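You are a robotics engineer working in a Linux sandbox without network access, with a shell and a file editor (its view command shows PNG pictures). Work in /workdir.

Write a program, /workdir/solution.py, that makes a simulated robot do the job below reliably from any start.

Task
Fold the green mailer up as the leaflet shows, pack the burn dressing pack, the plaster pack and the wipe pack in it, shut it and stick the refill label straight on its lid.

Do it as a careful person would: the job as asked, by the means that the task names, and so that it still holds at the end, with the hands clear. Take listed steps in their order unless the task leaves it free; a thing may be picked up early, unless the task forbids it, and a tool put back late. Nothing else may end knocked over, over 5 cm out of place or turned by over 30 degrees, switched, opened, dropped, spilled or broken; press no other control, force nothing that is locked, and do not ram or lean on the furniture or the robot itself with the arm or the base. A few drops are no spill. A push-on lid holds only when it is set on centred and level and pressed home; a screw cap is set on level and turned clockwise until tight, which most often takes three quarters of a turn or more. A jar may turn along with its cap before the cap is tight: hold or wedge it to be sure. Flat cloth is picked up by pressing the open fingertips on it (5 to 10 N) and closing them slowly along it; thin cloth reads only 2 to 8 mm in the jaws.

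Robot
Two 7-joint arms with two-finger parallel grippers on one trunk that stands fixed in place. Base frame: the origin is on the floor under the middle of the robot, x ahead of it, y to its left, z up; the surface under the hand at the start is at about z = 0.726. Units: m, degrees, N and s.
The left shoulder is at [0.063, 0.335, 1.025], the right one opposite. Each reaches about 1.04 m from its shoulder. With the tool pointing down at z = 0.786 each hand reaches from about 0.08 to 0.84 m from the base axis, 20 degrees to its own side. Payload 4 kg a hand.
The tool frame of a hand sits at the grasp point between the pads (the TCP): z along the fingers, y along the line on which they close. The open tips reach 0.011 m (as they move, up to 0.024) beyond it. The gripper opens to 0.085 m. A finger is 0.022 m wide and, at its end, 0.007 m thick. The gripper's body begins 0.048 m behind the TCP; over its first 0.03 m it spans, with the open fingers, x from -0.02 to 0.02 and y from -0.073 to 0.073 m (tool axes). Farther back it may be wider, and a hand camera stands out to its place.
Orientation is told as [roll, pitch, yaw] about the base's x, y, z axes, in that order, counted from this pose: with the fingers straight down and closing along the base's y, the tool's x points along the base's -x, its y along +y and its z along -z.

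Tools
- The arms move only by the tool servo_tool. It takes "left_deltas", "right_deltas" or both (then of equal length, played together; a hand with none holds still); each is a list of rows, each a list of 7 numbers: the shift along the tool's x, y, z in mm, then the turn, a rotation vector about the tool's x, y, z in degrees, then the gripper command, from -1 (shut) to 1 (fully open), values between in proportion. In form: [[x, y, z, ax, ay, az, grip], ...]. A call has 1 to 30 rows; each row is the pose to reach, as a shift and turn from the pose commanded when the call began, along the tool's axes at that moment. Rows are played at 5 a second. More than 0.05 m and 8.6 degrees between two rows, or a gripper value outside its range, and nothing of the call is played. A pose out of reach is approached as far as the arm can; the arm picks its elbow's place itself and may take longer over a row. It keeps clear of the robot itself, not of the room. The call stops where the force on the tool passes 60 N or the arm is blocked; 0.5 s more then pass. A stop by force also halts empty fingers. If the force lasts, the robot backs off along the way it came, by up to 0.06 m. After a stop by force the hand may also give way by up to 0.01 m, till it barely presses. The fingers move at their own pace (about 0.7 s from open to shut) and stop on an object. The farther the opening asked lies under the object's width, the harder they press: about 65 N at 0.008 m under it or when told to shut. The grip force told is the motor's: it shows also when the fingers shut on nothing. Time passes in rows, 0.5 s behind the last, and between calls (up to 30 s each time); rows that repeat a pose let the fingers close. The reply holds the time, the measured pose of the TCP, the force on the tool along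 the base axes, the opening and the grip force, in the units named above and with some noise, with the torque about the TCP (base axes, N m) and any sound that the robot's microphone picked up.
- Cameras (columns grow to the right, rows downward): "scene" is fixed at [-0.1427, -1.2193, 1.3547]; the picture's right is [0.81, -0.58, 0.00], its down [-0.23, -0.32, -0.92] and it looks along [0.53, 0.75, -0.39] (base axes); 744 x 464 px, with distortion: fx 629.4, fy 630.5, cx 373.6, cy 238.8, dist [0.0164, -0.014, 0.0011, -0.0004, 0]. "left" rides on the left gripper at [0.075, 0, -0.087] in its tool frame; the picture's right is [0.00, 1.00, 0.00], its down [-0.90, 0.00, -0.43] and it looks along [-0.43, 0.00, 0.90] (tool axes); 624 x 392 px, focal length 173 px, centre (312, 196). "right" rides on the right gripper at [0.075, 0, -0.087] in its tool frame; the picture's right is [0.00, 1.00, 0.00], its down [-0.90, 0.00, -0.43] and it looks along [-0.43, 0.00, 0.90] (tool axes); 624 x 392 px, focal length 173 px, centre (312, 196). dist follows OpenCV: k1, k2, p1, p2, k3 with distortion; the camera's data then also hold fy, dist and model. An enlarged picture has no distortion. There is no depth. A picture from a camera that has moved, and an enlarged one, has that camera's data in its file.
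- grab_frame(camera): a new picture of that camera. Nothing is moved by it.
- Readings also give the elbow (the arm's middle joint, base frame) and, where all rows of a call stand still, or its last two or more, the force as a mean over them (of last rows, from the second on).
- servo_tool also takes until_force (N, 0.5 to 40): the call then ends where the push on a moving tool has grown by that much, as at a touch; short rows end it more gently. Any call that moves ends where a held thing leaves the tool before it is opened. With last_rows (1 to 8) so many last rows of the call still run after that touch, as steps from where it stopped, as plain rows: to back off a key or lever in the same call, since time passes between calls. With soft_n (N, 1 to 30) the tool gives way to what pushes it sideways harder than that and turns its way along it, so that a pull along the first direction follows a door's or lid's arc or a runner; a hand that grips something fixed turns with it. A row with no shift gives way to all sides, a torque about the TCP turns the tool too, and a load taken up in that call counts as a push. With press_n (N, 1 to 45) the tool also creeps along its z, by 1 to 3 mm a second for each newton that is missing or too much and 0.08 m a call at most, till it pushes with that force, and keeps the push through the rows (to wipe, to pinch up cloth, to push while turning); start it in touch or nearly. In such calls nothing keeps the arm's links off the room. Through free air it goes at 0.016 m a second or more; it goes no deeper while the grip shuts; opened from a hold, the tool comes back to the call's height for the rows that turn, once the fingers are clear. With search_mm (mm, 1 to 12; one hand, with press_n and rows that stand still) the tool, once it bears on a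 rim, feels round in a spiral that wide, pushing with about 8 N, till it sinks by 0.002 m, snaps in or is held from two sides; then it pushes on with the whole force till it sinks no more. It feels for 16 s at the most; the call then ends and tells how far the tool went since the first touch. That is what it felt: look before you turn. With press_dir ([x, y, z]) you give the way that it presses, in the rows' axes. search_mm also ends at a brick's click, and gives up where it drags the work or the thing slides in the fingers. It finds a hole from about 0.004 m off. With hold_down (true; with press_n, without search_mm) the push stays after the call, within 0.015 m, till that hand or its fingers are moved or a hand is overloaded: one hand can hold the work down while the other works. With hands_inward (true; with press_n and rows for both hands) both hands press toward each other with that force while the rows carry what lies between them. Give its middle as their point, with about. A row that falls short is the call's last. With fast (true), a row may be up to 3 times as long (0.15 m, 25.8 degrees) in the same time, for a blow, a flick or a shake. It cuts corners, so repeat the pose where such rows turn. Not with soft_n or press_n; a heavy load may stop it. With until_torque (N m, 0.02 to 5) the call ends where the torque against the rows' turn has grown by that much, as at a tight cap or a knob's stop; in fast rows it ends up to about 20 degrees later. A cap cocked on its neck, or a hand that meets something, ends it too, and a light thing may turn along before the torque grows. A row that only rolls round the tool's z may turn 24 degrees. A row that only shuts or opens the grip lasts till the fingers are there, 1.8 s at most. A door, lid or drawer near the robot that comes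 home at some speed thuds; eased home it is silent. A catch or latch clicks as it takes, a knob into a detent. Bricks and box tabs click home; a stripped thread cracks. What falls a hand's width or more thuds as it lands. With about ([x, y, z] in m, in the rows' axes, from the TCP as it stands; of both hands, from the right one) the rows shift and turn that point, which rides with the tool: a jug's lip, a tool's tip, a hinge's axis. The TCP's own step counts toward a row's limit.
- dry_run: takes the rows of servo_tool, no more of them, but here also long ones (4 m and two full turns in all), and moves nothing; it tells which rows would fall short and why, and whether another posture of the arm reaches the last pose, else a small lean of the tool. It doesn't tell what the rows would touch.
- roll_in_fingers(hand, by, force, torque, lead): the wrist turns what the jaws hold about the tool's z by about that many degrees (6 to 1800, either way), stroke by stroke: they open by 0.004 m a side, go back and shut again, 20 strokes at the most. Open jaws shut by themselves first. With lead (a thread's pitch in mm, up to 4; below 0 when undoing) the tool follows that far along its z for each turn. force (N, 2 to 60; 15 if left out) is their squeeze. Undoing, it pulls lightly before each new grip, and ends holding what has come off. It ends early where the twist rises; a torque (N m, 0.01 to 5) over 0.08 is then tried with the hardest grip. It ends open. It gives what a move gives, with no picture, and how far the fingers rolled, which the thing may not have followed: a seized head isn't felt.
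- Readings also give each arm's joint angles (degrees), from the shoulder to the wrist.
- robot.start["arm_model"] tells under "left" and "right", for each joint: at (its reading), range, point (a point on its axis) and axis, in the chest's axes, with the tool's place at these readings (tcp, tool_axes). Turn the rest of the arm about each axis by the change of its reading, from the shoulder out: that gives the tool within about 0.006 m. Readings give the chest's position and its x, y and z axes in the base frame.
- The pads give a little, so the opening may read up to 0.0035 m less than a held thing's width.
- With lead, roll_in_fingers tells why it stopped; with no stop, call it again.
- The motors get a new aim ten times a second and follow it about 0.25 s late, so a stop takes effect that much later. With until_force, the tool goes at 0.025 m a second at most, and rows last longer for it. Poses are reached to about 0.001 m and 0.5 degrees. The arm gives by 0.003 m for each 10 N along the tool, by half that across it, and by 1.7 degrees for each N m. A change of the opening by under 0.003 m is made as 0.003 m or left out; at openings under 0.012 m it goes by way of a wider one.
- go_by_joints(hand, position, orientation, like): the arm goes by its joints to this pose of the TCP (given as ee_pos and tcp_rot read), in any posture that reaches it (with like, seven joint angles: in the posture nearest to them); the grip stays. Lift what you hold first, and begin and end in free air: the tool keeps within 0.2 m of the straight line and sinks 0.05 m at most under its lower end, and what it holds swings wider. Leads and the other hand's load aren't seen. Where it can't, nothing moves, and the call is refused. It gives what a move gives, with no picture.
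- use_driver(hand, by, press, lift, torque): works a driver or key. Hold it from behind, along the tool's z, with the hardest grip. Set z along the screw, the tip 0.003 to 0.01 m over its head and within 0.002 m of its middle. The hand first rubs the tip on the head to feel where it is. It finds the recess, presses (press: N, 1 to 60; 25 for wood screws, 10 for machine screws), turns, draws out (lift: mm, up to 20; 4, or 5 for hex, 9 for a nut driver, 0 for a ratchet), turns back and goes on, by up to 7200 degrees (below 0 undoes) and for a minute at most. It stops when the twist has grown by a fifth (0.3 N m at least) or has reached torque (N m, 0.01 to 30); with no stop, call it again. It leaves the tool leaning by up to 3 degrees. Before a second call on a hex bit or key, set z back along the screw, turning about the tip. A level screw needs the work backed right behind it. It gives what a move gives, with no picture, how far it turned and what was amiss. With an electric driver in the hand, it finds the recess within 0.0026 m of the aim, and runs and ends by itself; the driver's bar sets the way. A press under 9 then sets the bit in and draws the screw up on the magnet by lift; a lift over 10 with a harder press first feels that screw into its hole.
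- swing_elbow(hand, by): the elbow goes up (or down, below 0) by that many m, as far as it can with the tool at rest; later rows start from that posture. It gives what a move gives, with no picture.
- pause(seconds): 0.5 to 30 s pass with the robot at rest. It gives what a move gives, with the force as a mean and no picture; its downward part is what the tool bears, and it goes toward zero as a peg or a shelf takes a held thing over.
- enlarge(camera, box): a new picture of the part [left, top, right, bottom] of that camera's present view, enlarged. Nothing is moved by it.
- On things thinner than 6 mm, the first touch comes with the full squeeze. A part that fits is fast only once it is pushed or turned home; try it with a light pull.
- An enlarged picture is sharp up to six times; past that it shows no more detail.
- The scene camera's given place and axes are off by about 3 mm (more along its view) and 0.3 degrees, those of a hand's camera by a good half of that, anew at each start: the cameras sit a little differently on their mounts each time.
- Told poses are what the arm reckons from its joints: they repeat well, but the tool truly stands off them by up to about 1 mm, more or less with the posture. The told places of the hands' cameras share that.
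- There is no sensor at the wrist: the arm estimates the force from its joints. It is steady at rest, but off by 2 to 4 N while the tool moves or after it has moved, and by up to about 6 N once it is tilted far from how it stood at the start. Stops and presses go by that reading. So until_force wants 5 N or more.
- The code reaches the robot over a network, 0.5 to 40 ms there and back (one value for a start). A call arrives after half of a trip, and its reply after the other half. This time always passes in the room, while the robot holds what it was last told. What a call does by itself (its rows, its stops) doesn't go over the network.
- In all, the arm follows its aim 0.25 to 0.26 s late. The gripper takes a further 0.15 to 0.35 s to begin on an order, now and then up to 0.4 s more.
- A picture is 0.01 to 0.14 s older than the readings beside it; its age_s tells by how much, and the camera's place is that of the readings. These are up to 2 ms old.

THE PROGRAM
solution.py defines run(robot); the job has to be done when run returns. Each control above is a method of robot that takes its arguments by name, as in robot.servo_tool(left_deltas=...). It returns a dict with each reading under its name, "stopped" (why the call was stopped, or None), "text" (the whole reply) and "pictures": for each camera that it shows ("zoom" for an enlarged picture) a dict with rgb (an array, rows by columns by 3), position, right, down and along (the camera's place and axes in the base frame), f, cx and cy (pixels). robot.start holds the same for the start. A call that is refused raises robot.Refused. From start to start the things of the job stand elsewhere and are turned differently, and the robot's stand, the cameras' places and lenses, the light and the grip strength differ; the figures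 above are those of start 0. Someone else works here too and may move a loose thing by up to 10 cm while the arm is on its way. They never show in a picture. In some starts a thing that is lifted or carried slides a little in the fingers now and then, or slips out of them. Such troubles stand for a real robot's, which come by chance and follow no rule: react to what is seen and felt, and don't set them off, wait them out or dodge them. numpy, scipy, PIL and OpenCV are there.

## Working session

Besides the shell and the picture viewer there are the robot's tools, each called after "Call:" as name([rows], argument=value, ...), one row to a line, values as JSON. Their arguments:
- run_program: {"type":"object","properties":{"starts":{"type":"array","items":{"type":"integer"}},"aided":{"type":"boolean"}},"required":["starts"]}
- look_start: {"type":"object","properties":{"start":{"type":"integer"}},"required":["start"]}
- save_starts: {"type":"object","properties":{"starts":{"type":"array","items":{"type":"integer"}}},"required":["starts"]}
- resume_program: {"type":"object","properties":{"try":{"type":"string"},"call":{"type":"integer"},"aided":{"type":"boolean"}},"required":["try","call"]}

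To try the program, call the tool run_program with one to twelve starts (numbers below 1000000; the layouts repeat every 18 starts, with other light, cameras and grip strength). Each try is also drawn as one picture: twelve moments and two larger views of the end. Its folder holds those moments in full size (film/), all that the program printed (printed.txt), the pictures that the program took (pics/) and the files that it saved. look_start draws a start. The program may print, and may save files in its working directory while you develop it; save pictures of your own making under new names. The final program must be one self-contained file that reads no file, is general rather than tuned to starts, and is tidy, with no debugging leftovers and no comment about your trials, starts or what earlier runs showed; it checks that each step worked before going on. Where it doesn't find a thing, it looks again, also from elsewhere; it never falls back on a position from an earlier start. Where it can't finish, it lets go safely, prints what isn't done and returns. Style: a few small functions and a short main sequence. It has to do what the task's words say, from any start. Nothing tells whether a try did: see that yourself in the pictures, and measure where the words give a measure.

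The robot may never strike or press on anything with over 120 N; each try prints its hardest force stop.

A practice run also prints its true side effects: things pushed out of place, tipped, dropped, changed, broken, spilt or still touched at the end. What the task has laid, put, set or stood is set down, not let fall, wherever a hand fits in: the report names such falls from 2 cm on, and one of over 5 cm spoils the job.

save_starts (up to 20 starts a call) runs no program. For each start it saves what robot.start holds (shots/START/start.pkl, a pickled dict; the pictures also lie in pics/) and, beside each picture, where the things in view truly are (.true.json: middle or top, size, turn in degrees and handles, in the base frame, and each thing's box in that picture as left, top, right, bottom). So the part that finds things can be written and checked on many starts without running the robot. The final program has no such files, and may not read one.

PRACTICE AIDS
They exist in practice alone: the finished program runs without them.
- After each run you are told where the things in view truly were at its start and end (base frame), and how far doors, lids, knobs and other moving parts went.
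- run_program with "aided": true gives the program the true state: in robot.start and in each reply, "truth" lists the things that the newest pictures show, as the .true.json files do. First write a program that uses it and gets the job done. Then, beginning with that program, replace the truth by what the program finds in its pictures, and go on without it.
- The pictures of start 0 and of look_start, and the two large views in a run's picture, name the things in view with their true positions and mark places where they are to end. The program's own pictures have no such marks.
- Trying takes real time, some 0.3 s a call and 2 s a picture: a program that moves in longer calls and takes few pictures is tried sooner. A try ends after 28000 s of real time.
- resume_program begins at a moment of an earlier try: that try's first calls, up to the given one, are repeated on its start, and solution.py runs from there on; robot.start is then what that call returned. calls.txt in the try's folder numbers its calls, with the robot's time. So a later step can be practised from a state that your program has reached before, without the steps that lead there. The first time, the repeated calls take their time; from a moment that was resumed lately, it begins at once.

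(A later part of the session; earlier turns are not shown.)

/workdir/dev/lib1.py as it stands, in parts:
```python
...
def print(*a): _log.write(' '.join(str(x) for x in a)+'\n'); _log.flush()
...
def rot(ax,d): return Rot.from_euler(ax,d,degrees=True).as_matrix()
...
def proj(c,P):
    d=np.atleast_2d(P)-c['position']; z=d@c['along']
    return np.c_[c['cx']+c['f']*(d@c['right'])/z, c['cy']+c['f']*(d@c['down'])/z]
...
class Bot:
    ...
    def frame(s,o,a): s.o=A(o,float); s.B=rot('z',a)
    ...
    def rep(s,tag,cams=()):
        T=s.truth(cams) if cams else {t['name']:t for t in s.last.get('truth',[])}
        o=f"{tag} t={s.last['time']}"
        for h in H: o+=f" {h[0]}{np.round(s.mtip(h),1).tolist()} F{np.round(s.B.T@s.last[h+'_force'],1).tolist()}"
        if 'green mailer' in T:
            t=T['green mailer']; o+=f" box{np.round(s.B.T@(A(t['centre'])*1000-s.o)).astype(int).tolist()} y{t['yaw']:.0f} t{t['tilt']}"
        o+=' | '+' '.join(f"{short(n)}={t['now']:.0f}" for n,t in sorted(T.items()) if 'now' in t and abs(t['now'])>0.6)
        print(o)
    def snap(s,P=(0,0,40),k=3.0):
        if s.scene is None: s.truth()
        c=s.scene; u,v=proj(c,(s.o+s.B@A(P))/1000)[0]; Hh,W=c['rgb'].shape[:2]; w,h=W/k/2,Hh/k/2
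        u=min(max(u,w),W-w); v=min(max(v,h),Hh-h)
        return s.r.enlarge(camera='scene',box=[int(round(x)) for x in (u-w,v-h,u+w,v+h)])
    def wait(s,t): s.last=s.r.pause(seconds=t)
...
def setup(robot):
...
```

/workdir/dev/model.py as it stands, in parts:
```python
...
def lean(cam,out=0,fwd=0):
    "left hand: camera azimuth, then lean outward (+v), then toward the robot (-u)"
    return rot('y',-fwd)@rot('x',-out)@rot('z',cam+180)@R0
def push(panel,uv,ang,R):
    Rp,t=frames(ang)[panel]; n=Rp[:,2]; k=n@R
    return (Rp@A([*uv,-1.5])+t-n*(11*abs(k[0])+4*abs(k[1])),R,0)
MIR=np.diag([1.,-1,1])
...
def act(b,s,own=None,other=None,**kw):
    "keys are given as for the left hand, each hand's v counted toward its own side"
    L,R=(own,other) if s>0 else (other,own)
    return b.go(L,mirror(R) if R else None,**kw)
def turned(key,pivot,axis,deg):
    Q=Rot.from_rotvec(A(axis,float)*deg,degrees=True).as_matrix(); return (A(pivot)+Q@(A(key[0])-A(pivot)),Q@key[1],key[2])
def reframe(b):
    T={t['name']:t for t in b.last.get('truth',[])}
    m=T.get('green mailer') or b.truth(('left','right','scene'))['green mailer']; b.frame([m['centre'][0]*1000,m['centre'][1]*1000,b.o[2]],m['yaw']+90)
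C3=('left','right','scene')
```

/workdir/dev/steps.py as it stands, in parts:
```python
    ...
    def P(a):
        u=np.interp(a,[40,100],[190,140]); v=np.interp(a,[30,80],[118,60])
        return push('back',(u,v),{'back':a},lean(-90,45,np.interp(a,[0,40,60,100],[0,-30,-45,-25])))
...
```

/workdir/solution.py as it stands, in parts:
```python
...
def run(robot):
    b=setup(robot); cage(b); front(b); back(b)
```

View /workdir/dev/m.png

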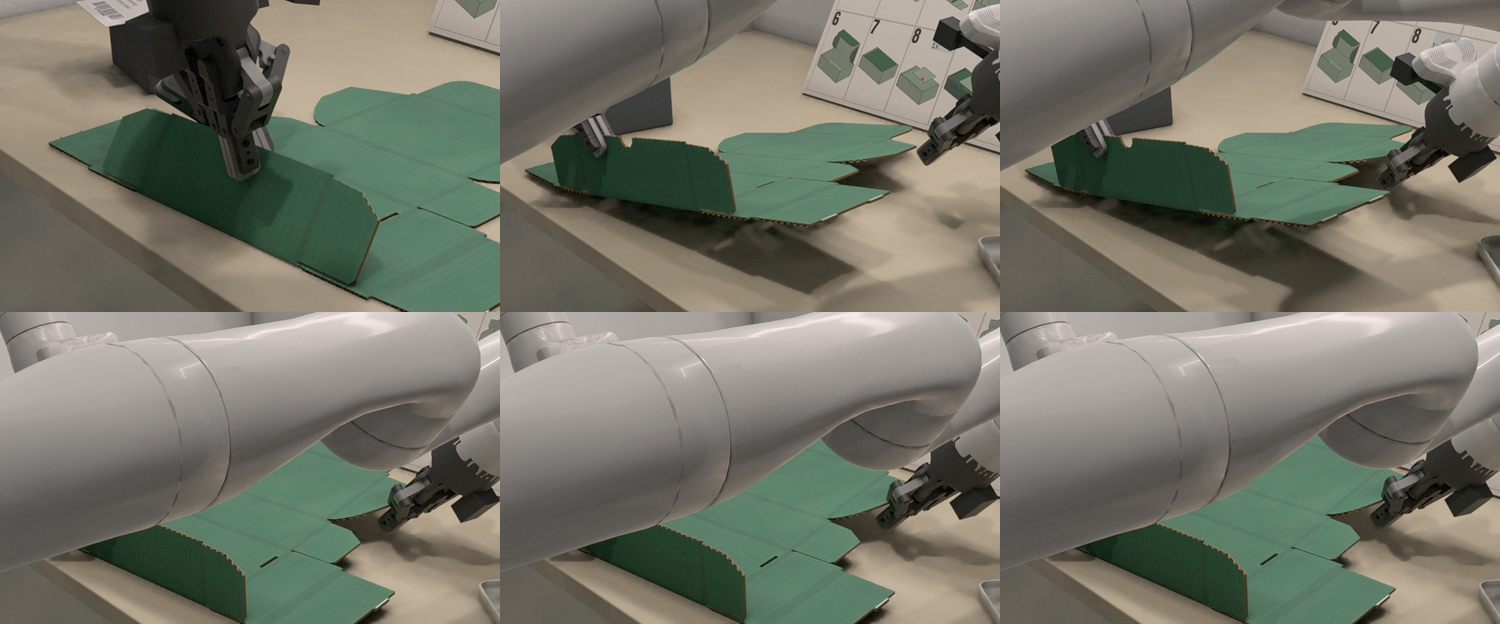

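```bash
cd /workdir && ls && cat dev/lib1.py dev/model.py dev/steps.py && cat dev/last.sh && tail -30 solution.py
```

```text
dev
pics
runs
shots
solution.py
start0
import numpy as np, pickle, json, time
from scipy.spatial.transform import Rotation as Rot
_log=open('log.txt','w')
def print(*a): _log.write(' '.join(str(x) for x in a)+'\n'); _log.flush()
R0=np.diag([-1.,1,-1]); H=('left','right'); A=np.array
def rpy(r,p,y): return Rot.from_euler('xyz',[r,p,y],degrees=True).as_matrix()@R0
def rot(ax,d): return Rot.from_euler(ax,d,degrees=True).as_matrix()
def sd(a): return np.sin(np.radians(a))
def cd(a): return np.cos(np.radians(a))
def proj(c,P):
    d=np.atleast_2d(P)-c['position']; z=d@c['along']
    return np.c_[c['cx']+c['f']*(d@c['right'])/z, c['cy']+c['f']*(d@c['down'])/z]
SHORT={'front wall':'F','back wall':'B','lid':'lid','tuck flap':'tuck'}
def short(n):
    n=n.replace('green mailer ','')
    return SHORT.get(n,''.join(w[0] for w in n.split()))
def reach(gap): return 11+np.sqrt(57.5**2-(gap/2-5.7)**2)-44
class Bot:
    """poses: (tip mm in box frame, R in box frame, gap mm)"""
    def __init__(s,robot):
        s.r=robot; s.last=robot.start; s.p={}; s.R={}; s.g={h:robot.start[h+'_finger_gap']*1000 for h in H}
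        for h in H:
            if s.g[h]<5: s.g[h]=0
        s.T={}; s.sync(); s.scene=None; s.o=np.zeros(3); s.B=np.eye(3)
    def sync(s,hs=H):
        for h in hs:
            s.p[h]=np.array(s.last[h+'_ee_pos'])*1000; s.R[h]=rpy(*s.last[h+'_tcp_rot'])
    def frame(s,o,a): s.o=A(o,float); s.B=rot('z',a)
    def truth(s,cams=('scene',)):
        T={}
        for c in cams:
            r=s.r.grab_frame(camera=c)
            if c=='scene': s.scene=r['pictures']['scene']
            for t in r['truth']: T[t['name']]=t
        s.T.update(T); return T
    def tip(s,h): return s.B.T@(s.p[h]+s.R[h][:,2]*reach(s.g[h])-s.o), s.B.T@s.R[h], s.g[h]
    def mtip(s,h):
        R=rpy(*s.last[h+'_tcp_rot']); return s.B.T@(A(s.last[h+'_ee_pos'])*1000+R[:,2]*reach(s.last[h+'_finger_gap']*1000)-s.o)
    def expand(s,h,keys,v,w):
        p,R,g=s.tip(h); out=[]
        for k in keys:
            k=tuple(k)+(None,)*(3-len(k))
            p1=p if k[0] is None else A(k[0],float); R1=R if k[1] is None else k[1]; g1=g if k[2] is None else k[2]
            rv=Rot.from_matrix(R.T@R1).as_rotvec()
            n=max(1,int(np.ceil(max(np.linalg.norm(p1-p)/v,np.degrees(np.linalg.norm(rv))/w)-1e-6)))
            out.append((p,R,g,p1,rv,g1,n)); p,R,g=p1,R1,g1
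        return out
    def go(s,L=None,Rr=None,v=35,w=8,**kw):
        seg={h:s.expand(h,k,v,w) for h,k in zip(H,(L,Rr)) if k}
        m=max(len(x) for x in seg.values()); P={h:[] for h in seg}
        for i in range(m):
            n=max(x[i][6] for x in seg.values() if i<len(x))
            for h,x in seg.items():
                if i>=len(x): P[h]+=[P[h][-1]]*n; continue
                p,R,g,p1,rv,g1,_=x[i]
                for k in range(1,n+1):
                    Rk=s.B@R@Rot.from_rotvec(rv*k/n).as_matrix(); gk=g+(g1-g)*k/n
                    P[h].append((s.o+s.B@(p+(p1-p)*k/n)-Rk[:,2]*reach(gk),Rk,gk))
        n=len(next(iter(P.values())))
        for i in range(0,n,30):
            arg={h+'_deltas':[[float(x) for x in(*(s.R[h].T@(a-s.p[h])),*Rot.from_matrix(s.R[h].T@b).as_rotvec(degrees=True),np.clip(g/42.5-1,-1,1))] for a,b,g in P[h][i:i+30]] for h in P}
            s.last=s.r.servo_tool(**arg,**kw)
            for h in P: s.p[h],s.R[h],s.g[h]=P[h][i:i+30][-1]
            extra=[l for l in s.last['text'].split('\n') if not l.startswith(('stops so far','time','left_','right_','chest','left joints','right joints'))]
            if extra: print('   >>',extra)
            if s.last['stopped'] or 'out of reach' in s.last['text'] or 'press_n' in kw or 'soft_n' in kw: s.sync(P)
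            if s.last['stopped']: break
        return s.last
    def rep(s,tag,cams=()):
        T=s.truth(cams) if cams else {t['name']:t for t in s.last.get('truth',[])}
        o=f"{tag} t={s.last['time']}"
        for h in H: o+=f" {h[0]}{np.round(s.mtip(h),1).tolist()} F{np.round(s.B.T@s.last[h+'_force'],1).tolist()}"
        if 'green mailer' in T:
            t=T['green mailer']; o+=f" box{np.round(s.B.T@(A(t['centre'])*1000-s.o)).astype(int).tolist()} y{t['yaw']:.0f} t{t['tilt']}"
        o+=' | '+' '.join(f"{short(n)}={t['now']:.0f}" for n,t in sorted(T.items()) if 'now' in t and abs(t['now'])>0.6)
        print(o)
    def snap(s,P=(0,0,40),k=3.0):
        if s.scene is None: s.truth()
        c=s.scene; u,v=proj(c,(s.o+s.B@A(P))/1000)[0]; Hh,W=c['rgb'].shape[:2]; w,h=W/k/2,Hh/k/2
        u=min(max(u,w),W-w); v=min(max(v,h),Hh-h)
        return s.r.enlarge(camera='scene',box=[int(round(x)) for x in (u-w,v-h,u+w,v+h)])
    def wait(s,t): s.last=s.r.pause(seconds=t)
def ori(yaw,tx=0,ty=0): return rot('x',tx)@rot('y',ty)@rot('z',yaw)@R0
def ang(b,n): return {t['name']:t for t in b.last['truth']}.get('green mailer '+n,{}).get('now')
def setup(robot):
    b=Bot(robot); T=b.truth(('left','right','scene')); m=T['green mailer']
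    b.frame([m['centre'][0]*1000,m['centre'][1]*1000,m['foot_top_z'][0]*1000-0.5],m['yaw']+90)
    if robot.start['time']>1: return b
    for h,sg in zip(H,(1,-1)):
        b.last=robot.go_by_joints(hand=h,position=[0.45,0.3*sg,1.0],orientation=[0,0,180],like=[5,15,0,90,0,75,-5])
        b.p[h]=A([450,300.*sg,1000]); b.R[h]=rpy(0,0,180)
    b.truth()
    return b
def boxat(b): return b.B.T@(A({t['name']:t for t in b.last['truth']}['green mailer']['centre'])*1000-b.o)
def both(half): return half+[(u,-v) for u,v in half[::-1]]
EAR=[(64.5,95),(63.5,110),(63.5,148),(67,151.5),(111.5,151.5),(125.5,127),(127.5,95)]
PANELS={'base':(None,None,None,both([(-62,98.4),(61.5,98.4)])),
 'front':('base',(-62,0),(-1,0),both([(-62,95),(-130,95),(-130,11),(-122,8),(-119,0.1)])),
 'back':('base',(61.5,0),(1,0),both([(61.5,95),(130.3,95)])),
 'lid':('back',(130.3,0),(1,0),both([(130.3,87.3),(250,87.3)])),
 'tuck':('lid',(250,0),(1,0),both([(250,82),(292,82),(302,79),(309.5,71.5),(312.5,61)]))}
for s_,n_ in((1,'L'),(-1,'R')):
    m_=lambda P:[(u,s_*v) for u,v in P]
    PANELS['fear'+n_]=('front',(0,95*s_),(0,s_),m_([(-u,v) for u,v in EAR]))
    PANELS['bear'+n_]=('back',(0,95*s_),(0,s_),m_(EAR))
    PANELS['outer'+n_]=('base',(0,98.4*s_),(0,s_),m_([(-61.5,98.4),(-61.5,167.3),(61.5,167.3),(61.5,98.4)]))
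    PANELS['top'+n_]=('outer'+n_,(0,167.3*s_),(0,s_),m_([(-57,167.3),(-57,174.3),(57,174.3),(57,167.3)]))
    PANELS['inner'+n_]=('top'+n_,(0,174.3*s_),(0,s_),m_([(-57,174.3),(-54.5,239.5),(54.5,239.5),(57,174.3)]))
    PANELS['wing'+n_]=('lid',(0,87*s_),(0,s_),m_([(132.5,87),(134.5,101),(142,114),(159,131),(182,146),(221,146),(241,87)]))
def frames(ang):
    F={'base':(np.eye(3),A([0,0,1.5]))}
    for n,(par,h,d,_) in PANELS.items():
        if par:
            R=Rot.from_rotvec(A([d[1],-d[0],0])*ang.get(n,0),degrees=True).as_matrix(); h=A([*h,0.]); Rp,tp=F[par]
            F[n]=(Rp@R,tp+Rp@(h-R@h))
    return F
def lean(cam,out=0,fwd=0):
    "left hand: camera azimuth, then lean outward (+v), then toward the robot (-u)"
    return rot('y',-fwd)@rot('x',-out)@rot('z',cam+180)@R0
def push(panel,uv,ang,R):
    Rp,t=frames(ang)[panel]; n=Rp[:,2]; k=n@R
    return (Rp@A([*uv,-1.5])+t-n*(11*abs(k[0])+4*abs(k[1])),R,0)
MIR=np.diag([1.,-1,1])
def mirror(keys):
    out=[]
    for k in keys:
        k=tuple(k)+(None,)*(3-len(k)); out.append((None if k[0] is None else MIR@A(k[0],float),None if k[1] is None else MIR@k[1]@MIR,k[2]))
    return out
def act(b,s,own=None,other=None,**kw):
    "keys are given as for the left hand, each hand's v counted toward its own side"
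    L,R=(own,other) if s>0 else (other,own)
    return b.go(L,mirror(R) if R else None,**kw)
def turned(key,pivot,axis,deg):
    Q=Rot.from_rotvec(A(axis,float)*deg,degrees=True).as_matrix(); return (A(pivot)+Q@(A(key[0])-A(pivot)),Q@key[1],key[2])
def reframe(b):
    T={t['name']:t for t in b.last.get('truth',[])}
    m=T.get('green mailer') or b.truth(('left','right','scene'))['green mailer']; b.frame([m['centre'][0]*1000,m['centre'][1]*1000,b.o[2]],m['yaw']+90)
C3=('left','right','scene')
def cage(b):
    Ll=lambda d,z:([67+d,164+d,z],lean(-90),0); Rr=lambda d,z:([-67-d,164+d,z],lean(-90),0)
    act(b,1,[Ll(12,100),Ll(12,10),Ll(12,-0.5)],[Rr(12,100),Rr(12,10),Rr(12,-0.5)])
    act(b,1,[Ll(0,-0.5)],[Rr(0,-0.5)],v=6)
    b.frame([543,60,b.o[2]],-2)
    act(b,1,[Ll(0,-0.5),Ll(0,-0.5),Ll(6,0),Ll(6,30)],[Rr(0,-0.5),Rr(0,-0.5),Rr(6,0),Rr(6,30)],v=10); b.rep('caged'); reframe(b)
def front(b,s=-1):
    Rh=lean(-90,35,0)
    act(b,s,[([-150,30,40],lean(0,0,35),0),([-150,30,-12],)],[([30,50,60],Rh,0),([30,50,15],)])
    act(b,s,None,[([30,50,1],)],v=6)
    P=lambda a:push('front',(-115,30),{'front':a},lean(0,0,np.interp(a,[60,110],[35,10])))
    act(b,s,[([-126,30,-14],),([-126,30,10],)]+[P(a) for a in range(30,138,7)]+[P(137)],v=8); b.rep('front'); b.snap(); b.wait(6); b.rep('held')
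    act(b,s,[P(a) for a in range(130,60,-10)]+[([-130,60,110],)],v=12)
    act(b,s,[([-30,220,150],lean(-90,45))],[([30,70,110],)]); b.rep('front done',C3); reframe(b)
HOLD=([-62,45,50],lean(-90,30),0)
def grab_front(b,s):
    p=A(HOLD[0],float)+[-3,0,0]; R=HOLD[1]
    act(b,s,[(p-60*R[:,2],R,50),(p,R,50)],v=20); act(b,s,[HOLD,HOLD,HOLD,HOLD,HOLD]); b.rep('grabbed'); print(b.last['left_finger_gap'],b.last['right_finger_gap'])
def back(b,s=-1):
    grab_front(b,-s)
    act(b,s,[([190,175,60],lean(-90,45),0)],[turned(HOLD,(0,200,0),(-1,0,0),11)],w=3); b.rep('rolled',C3); b.snap((100,0,40),2.2)
    act(b,s,[([190,165,11],),([190,120,11],)],v=12); b.snap((100,0,40),2.2)
    act(b,s,None,[HOLD],w=3); b.rep('lowered',C3)
    def P(a):
        u=np.interp(a,[40,100],[190,140]); v=np.interp(a,[30,80],[118,60])
        return push('back',(u,v),{'back':a},lean(-90,45,np.interp(a,[0,40,60,100],[0,-30,-45,-25])))
    for aa in ((10,20,30),(40,50,60),(70,80,90)):
        act(b,s,[P(a) for a in aa],v=15); b.rep(f'back{aa[-1]}',C3); b.snap((100,0,80),2.2)
#!/bin/bash
# prints the latest run's output and makes a montage of its zoom pictures
d=$(ls -d /workdir/runs/*/ | sort -V | tail -1); echo $d; [ "$1" != "q" ] && cut -c1-260 $d/log.txt
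python3 - $d <<'P'
import sys,glob
from PIL import Image
import numpy as np
f=sorted(glob.glob(sys.argv[1]+'pics/*zoom.png'))[-12:]
if f:
    c=2 if len(f)<=4 else 3; W,H=(620,387) if c==2 else (500,312)
    im=Image.new('RGB',(W*min(c,len(f)),H*((len(f)+c-1)//c)))
    for i,x in enumerate(f): im.paste(Image.open(x).resize((W,H)),((i%c)*W,(i//c)*H))
    a=np.asarray(im)/255.; Image.fromarray((a**0.7*255).astype('uint8')).save('/workdir/dev/m.png')
P
def cage(b):
    Ll=lambda d,z:([67+d,164+d,z],lean(-90),0); Rr=lambda d,z:([-67-d,164+d,z],lean(-90),0)
    act(b,1,[Ll(12,100),Ll(12,10),Ll(12,-0.5)],[Rr(12,100),Rr(12,10),Rr(12,-0.5)])
    act(b,1,[Ll(0,-0.5)],[Rr(0,-0.5)],v=6)
    b.frame([543,60,b.o[2]],-2)
    act(b,1,[Ll(0,-0.5),Ll(0,-0.5),Ll(6,0),Ll(6,30)],[Rr(0,-0.5),Rr(0,-0.5),Rr(6,0),Rr(6,30)],v=10); b.rep('caged'); reframe(b)
def front(b,s=-1):
    Rh=lean(-90,35,0)
    act(b,s,[([-150,30,40],lean(0,0,35),0),([-150,30,-12],)],[([30,50,60],Rh,0),([30,50,15],)])
    act(b,s,None,[([30,50,1],)],v=6)
    P=lambda a:push('front',(-115,30),{'front':a},lean(0,0,np.interp(a,[60,110],[35,10])))
    act(b,s,[([-126,30,-14],),([-126,30,10],)]+[P(a) for a in range(30,138,7)]+[P(137)],v=8); b.rep('front'); b.snap(); b.wait(6); b.rep('held')
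    act(b,s,[P(a) for a in range(130,60,-10)]+[([-130,60,110],)],v=12)
    act(b,s,[([-30,220,150],lean(-90,45))],[([30,70,110],)]); b.rep('front done',C3); reframe(b)
HOLD=([-62,45,50],lean(-90,30),0)
def grab_front(b,s):
    p=A(HOLD[0],float)+[-3,0,0]; R=HOLD[1]
    act(b,s,[(p-60*R[:,2],R,50),(p,R,50)],v=20); act(b,s,[HOLD,HOLD,HOLD,HOLD,HOLD]); b.rep('grabbed'); print(b.last['left_finger_gap'],b.last['right_finger_gap'])
def back(b,s=-1):
    grab_front(b,-s)
    act(b,s,[([190,175,60],lean(-90,45),0)],[turned(HOLD,(0,200,0),(-1,0,0),11)],w=3); b.rep('rolled',C3); b.snap((100,0,40),2.2)
    act(b,s,[([190,165,11],),([190,120,11],)],v=12); b.snap((100,0,40),2.2)
    act(b,s,None,[HOLD],w=3); b.rep('lowered',C3)
    def P(a):
        u=np.interp(a,[40,100],[190,140]); v=np.interp(a,[30,80],[118,60])
        return push('back',(u,v),{'back':a},lean(-90,45,np.interp(a,[0,40,60,100],[0,-30,-45,-25])))
    for aa in ((10,20,30),(40,50,60),(70,80,90)):
        act(b,s,[P(a) for a in aa],v=15); b.rep(f'back{aa[-1]}',C3); b.snap((100,0,80),2.2)
def run(robot):
    b=setup(robot); cage(b); front(b); back(b)
```

View /workdir/start0/pics/000_scene.png

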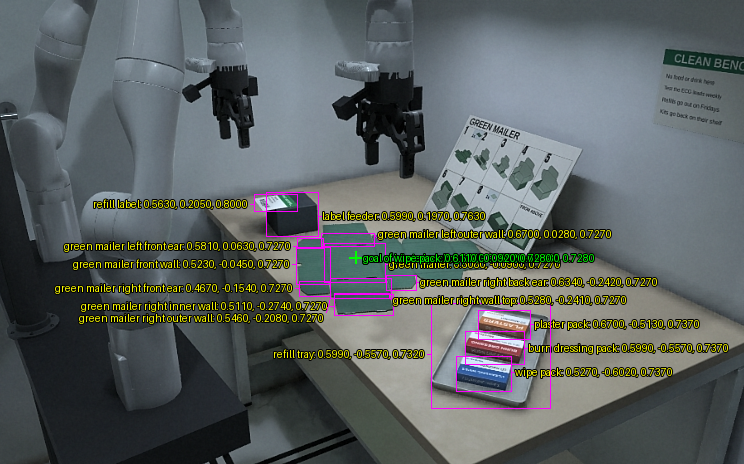

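```bash
cd /workdir && ls dev runs shots/12 shots/12/pics && cut -c1-230 runs/017*/log.txt | head -20 && python3 -c "
import json
for t in json.load(open('shots/12/pics/000_scene.true.json')) if isinstance(json.load(open('shots/12/pics/000_scene.true.json')),list) else json.load(open('shots/12/pics/000_scene.true.json'))['things']:
    if t['name'] in ('label feeder','refill tray','refill label','green mailer','green mailer left wall top','green mailer left inner wall','green mailer lid','green mailer left front ear','green mailer tuck flap','green mailer left wing'): print(t)
"
```

```text
dev:
all.png
last.sh
leaf.png
lib0.py
lib1.py
m.png
model.py
ortho.png
steps.py

runs:
002_start0
003_start0
004_start0
005_start12
006_start12
007_start12
008_start12
009_start12
010_start12
011_start12
012_start12
013_start12
014_start12
015_start12
016_start12
017_start12

shots/12:
pics
start.pkl

shots/12/pics:
000_left.json
000_left.png
000_left.true.json
000_right.json
000_right.png
000_right.true.json
000_scene.json
000_scene.png
000_scene.true.json
caged t=24.7 l[73.1, 169.8, 29.9] F[-2.0, -0.8, -0.1] r[-72.8, -170.5, 30.5] F[1.0, -1.3, -0.2] box[0, -1, 2] y-92 t0 | 
front t=36.8 l[34.8, 48.3, 8.5] F[2.1, -0.7, 11.1] r[-29.1, -29.1, 45.1] F[-0.4, 1.3, 3.3] box[12, -5, 2] y-86 t0 | F=124
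held t=43.4 l[34.7, 48.3, 8.5] F[2.0, -0.6, 11.1] r[-29.1, -30.0, 44.1] F[0.1, 0.9, 3.2] box[12, -4, 2] y-86 t0 | F=124
front done t=50.2 l[30.1, 70.0, 109.4] F[-1.7, 1.6, 0.6] r[-30.4, -220.6, 150.4] F[-0.5, -0.8, 1.4] box[11, -4, 2] y-86 t0 | F=72
grabbed t=54.0 l[-60.8, 44.3, 51.4] F[-0.8, 0.4, 2.4] r[-63.8, -210.9, 150.4] F[-0.3, -0.4, 1.5] box[2, 1, 2] y-86 t0 | F=89
0.0028 0.0
rolled t=56.2 l[-61.4, 57.2, 79.2] F[-0.4, -0.4, -0.6] r[189.7, -175.2, 59.3] F[3.0, -1.2, -0.3] box[1, 5, 36] y-86 t11 | F=87 lbe=1 liw=3 low=2 lwt=4
lowered t=60.0 l[-61.3, 45.3, 51.6] F[-0.5, 3.8, 5.7] r[189.9, -120.9, 11.4] F[0.4, -1.0, 0.6] box[1, 3, 10] y-85 t8 | B=2 F=98 lbe=1 liw=1 low=1 lwt=1 rlw=6
   >> ['right hand out of reach, approached as far as the arm can: row 2 (row 2: joint 4 at its end (1 is at the shoulder); short by 0.01 m and 4.0 degrees)']
back30 t=61.6 l[-61.9, 45.6, 51.7] F[-0.8, 4.7, 6.2] r[186.7, -120.4, 14.7] F[1.6, -3.8, 3.3] box[0, 3, 10] y-85 t7 | B=3 F=97 lbe=1 liw=1 low=2 lwt=1 lid=1 rlw=10
   >> ['right hand out of reach, approached as far as the arm can: row 1 (row 1: joint 4 at its end (1 is at the shoulder); short by 0.01 m and 4.0 degrees)']
back60 t=62.7 l[-62.0, 45.7, 51.7] F[-1.1, 3.8, 5.4] r[184.8, -120.0, 18.1] F[2.8, -3.4, 2.3] box[0, 4, 10] y-85 t7 | B=3 F=98 lbe=1 liw=1 low=2 lwt=1 lid=2 rlw=12
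   >> ['right hand out of reach, approached as far as the arm can: row 1 (row 1: joint 4 at its end (1 is at the shoulder); short by 0.005 m and 2.0 degrees)']
back90 t=63.8 l[-61.5, 45.6, 51.7] F[-2.3, 5.3, 4.2] r[178.8, -116.5, 21.8] F[2.9, -4.5, 0.9] box[1, 4, 12] y-85 t9 | B=4 F=99 lbe=1 liw=1 low=2 lwt=1 lid=2 rlw=11
{'name': 'green mailer', 'centre': [0.617, 0.078, 0.726], 'size': [0.196, 0.123, 0.003], 'yaw': -88.0, 'tilt': 0, 'foot_top_z': [0.725, 0.728], 'box': [229, 257, 360, 312]}
{'name': 'refill label', 'centre': [0.638, 0.397, 0.8], 'size': [0.102, 0.092, 0.0], 'yaw': -102.0, 'tilt': 0, 'foot_top_z': [0.799, 0.801], 'box': [173, 192, 234, 211]}
{'name': 'green mailer left front ear', 'centre': [0.519, 0.198, 0.726], 'handles': [[0.522, 0.22, 0.726]], 'moves': 'turns', 'axis': [1.0, 0.03, 0.0], 'pivot': [0.518, 0.17, 0.726], 'now': -0.0, 'shut_open': [90.0, 0.0], 'box': [187, 269, 229, 289]}
{'name': 'refill tray', 'centre': [0.692, -0.373, 0.732], 'size': [0.156, 0.29, 0.014], 'yaw': 144.0, 'tilt': 0, 'foot_top_z': [0.725, 0.739], 'box': [466, 304, 674, 440]}
{'name': 'green mailer left wall top', 'centre': [0.612, 0.249, 0.726], 'moves': 'turns', 'axis': [1.0, 0.03, 0.0], 'pivot': [0.612, 0.246, 0.726], 'now': 0.0, 'shut_open': [90.0, 0.0], 'box': [207, 248, 260, 266]}
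{'name': 'green mailer left inner wall', 'centre': [0.611, 0.286, 0.726], 'handles': [[0.61, 0.313, 0.726]], 'moves': 'turns', 'axis': [1.0, 0.03, 0.0], 'pivot': [0.612, 0.252, 0.726], 'now': 0.0, 'shut_open': [90.0, 0.0], 'box': [189, 240, 259, 265]}
```

```bash
cd /workdir && cat > dev/lay.py <<'E'
import pickle,json,glob,numpy as np,cv2
from PIL import Image
exec(open('dev/lib1.py').read().replace("_log=open('log.txt','w')","").replace("def print(","def _p(")); exec(open('dev/model.py').read())
def truth(i):
    T={}
    for f in glob.glob(f'shots/{i}/pics/*.true.json'):
        j=json.load(open(f)); j=j if isinstance(j,list) else j['things']
        for t in j: T[t['name']]=t
    return T
if __name__=='__main__':
    tiles=[]
    for i in range(18):
        S=pickle.load(open(f'shots/{i}/start.pkl','rb')); T=truth(i); c=S['pictures']['scene']; z=T['green mailer']['foot_top_z'][0]
        k=0.005; X,Y=np.meshgrid(np.arange(1.0,0.25,-k),np.arange(0.7,-0.8,-k),indexing='ij')
        uv=proj({a:np.array(b) for a,b in c.items() if a in('position','right','down','along','f','cx','cy')},np.c_[X.ravel(),Y.ravel(),np.full(X.size,z)]).astype('f4').reshape(*X.shape,2)
        im=cv2.remap(c['rgb'],uv[...,0],uv[...,1],cv2.INTER_LINEAR); im=(255*(im/255.)**.7).astype('u1').copy()
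        for n in ('label feeder','refill tray','refill label'):
            if n in T:
                t=T[n]; P=A([[1,1],[1,-1],[-1,-1],[-1,1]])*A(t['size'][:2])/2@rot('z',t['yaw'])[:2,:2].T+t['centre'][:2]
                cv2.polylines(im,[np.c_[(0.7-P[:,1])/k,(1-P[:,0])/k].round().astype('i4')],True,(255,0,0),1)
        cv2.line(im,(140,140),(140,150),(255,255,0)); cv2.putText(im,str(i),(3,14),0,.5,(255,255,0)); tiles.append(im)
    tiles+= [0*tiles[0]]*2
    Image.fromarray(np.vstack([np.hstack(tiles[r*4:r*4+4]) for r in range(5)])).save('dev/lay.png')
E
python3 dev/lay.py
```

```text
(no output)
```

View /workdir/dev/lay.png

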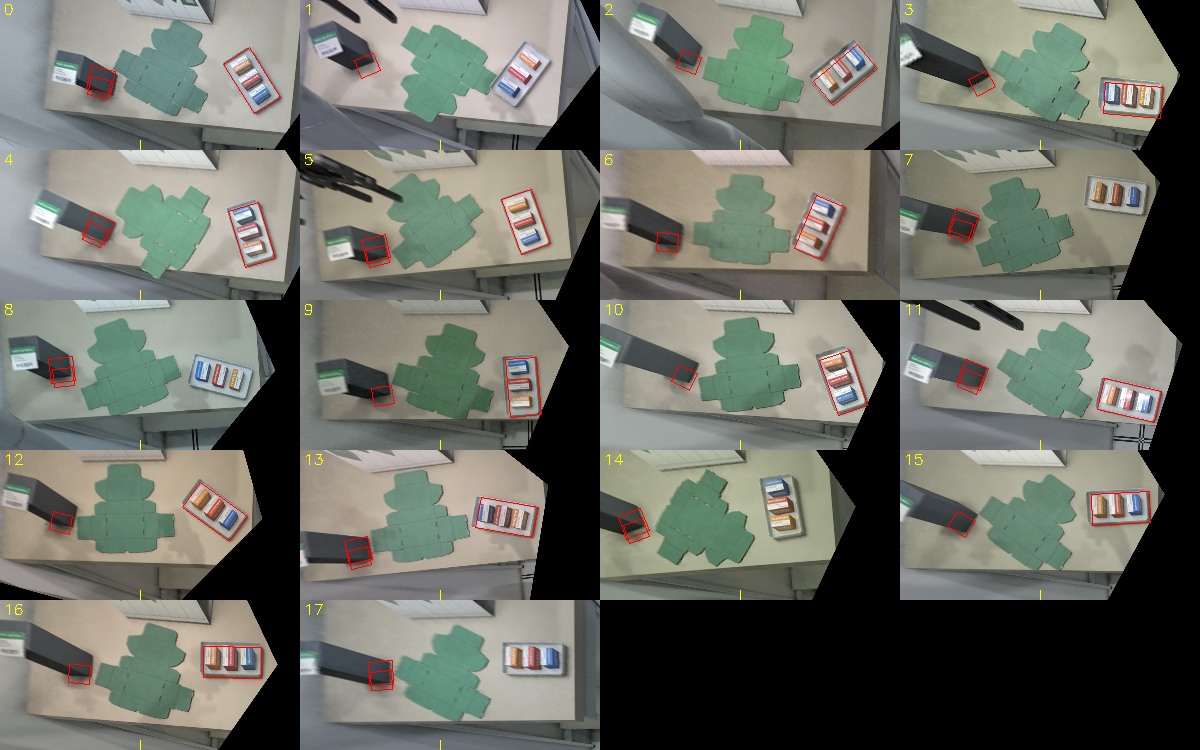

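```bash
cd /workdir
cat > dev/steps.py <<'E'
def cage(b):
    Ll=lambda d,z:([67+d,164+d,z],lean(-90),0); Rr=lambda d,z:([-67-d,164+d,z],lean(-90),0)
    act(b,1,[Ll(12,100),Ll(12,10),Ll(12,-0.5)],[Rr(12,100),Rr(12,10),Rr(12,-0.5)])
    act(b,1,[Ll(0,-0.5)],[Rr(0,-0.5)],v=6)
    b.frame([533,60,b.o[2]],-2)
    act(b,1,[Ll(0,-0.5),Ll(0,-0.5),Ll(6,0),Ll(6,30)],[Rr(0,-0.5),Rr(0,-0.5),Rr(6,0),Rr(6,30)],v=10); b.rep('caged'); reframe(b)
def low(R): return 11*abs(R[2,0])+4*abs(R[2,1])
def hold(b,s,u,v,R,n=25,h=90):
    z=3+low(R)
    act(b,s,[([u,v,z+h],R,0),([u,v,z+10],),([u,v,z+1],)])
    act(b,s,[([u,v,z+1],)]*6,press_n=n,hold_down=True,press_dir=[float(x) for x in -(R if s>0 else MIR@R@MIR)[2]])
def front(b,s=-1):
    act(b,s,[([-150,30,40],lean(0,0,35),0),([-150,30,-14],)],[([30,50,90],lean(-90,30),0)])
    hold(b,-s,30,50,lean(-90,30),h=30); b.rep('holding')
    P=lambda a:push('front',(-115,30),{'front':a},lean(0,0,np.interp(a,[60,110],[35,10])))
    act(b,s,[([-126,30,-14],),([-126,30,10],)]+[P(a) for a in range(30,75,7)],v=8); b.rep('front72')
    act(b,s,[P(a) for a in range(79,138,7)]+[P(137)],v=8); b.rep('front'); b.wait(8)
    act(b,s,[P(a) for a in range(130,60,-10)]+[([-130,60,110],)],v=12)
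    act(b,s,[([-30,220,150],lean(-90,45))],[([30,70,110],)]); b.rep('front done',C3); reframe(b)
HOLD=([-62,45,50],lean(-90,30),0)
def grab_front(b,s):
    p=A(HOLD[0],float)+[-5,0,0]; R=HOLD[1]
    act(b,s,[(p-60*R[:,2],R,50),(p,R,50)],v=20); act(b,s,[HOLD,HOLD,HOLD,HOLD,HOLD]); b.rep('grabbed')
def drop_front(b,s):
    p=A(HOLD[0],float); R=HOLD[1]
    act(b,s,[(p,R,50)]*4+[(p-60*R[:,2],R,50)],v=20)
def back(b,s=-1):
    grab_front(b,-s); Rb=lean(-90,58)
    act(b,s,[([180,180,60],Rb,0)],[turned(HOLD,(0,200,0),(-1,0,0),13)],w=3); b.rep('rolled',C3)
    act(b,s,[([180,170,12],),([180,105,12],)],v=12); b.snap((100,0,40),2.2)
    act(b,s,None,[HOLD],w=3); b.rep('lowered',C3)
    drop_front(b,-s); b.rep('dropped',C3); hold(b,-s,-15,60,lean(-90,35),h=75); b.rep('holding',C3); b.snap((100,0,40),2.2)
    P=lambda a:push('back',(180,np.interp(a,[0,40],[105,72])),{'back':a},Rb)
    for aa in ((10,20,30,40),(50,60,70,80)):
        act(b,s,[P(a) for a in aa],v=15); b.rep(f'back{aa[-1]}',C3); b.snap((100,0,80),2.2)
    act(b,s,[P(a) for a in (70,60,50,40,30)],v=15); b.rep('eased',C3)
    act(b,-s,[([-15,65,40],),([-15,190,40],lean(-90,30))]); hold(b,-s,0,190,lean(-90,30),h=20)
    for aa in ((40,50,60,70,80,90),(100,110,120),(125,130,135)):
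        act(b,s,[P(a) for a in aa],v=15); b.rep(f'back{aa[-1]}',C3)
    b.snap((50,0,80),2.2); b.wait(8)
    act(b,s,[P(a) for a in range(130,50,-10)]+[([130,200,120],)],v=15); b.rep('back done',C3); b.snap((50,0,80),2.2)
E
cat > dev/mk.sh <<'E'
#!/bin/bash
cd /workdir; cat dev/lib1.py dev/model.py dev/steps.py > solution.py; printf 'def run(robot):\n    b=setup(robot); %s\n' "$1" >> solution.py
E
chmod +x dev/mk.sh; dev/mk.sh 'cage(b); front(b); back(b)'
```

```text
(no output)
```

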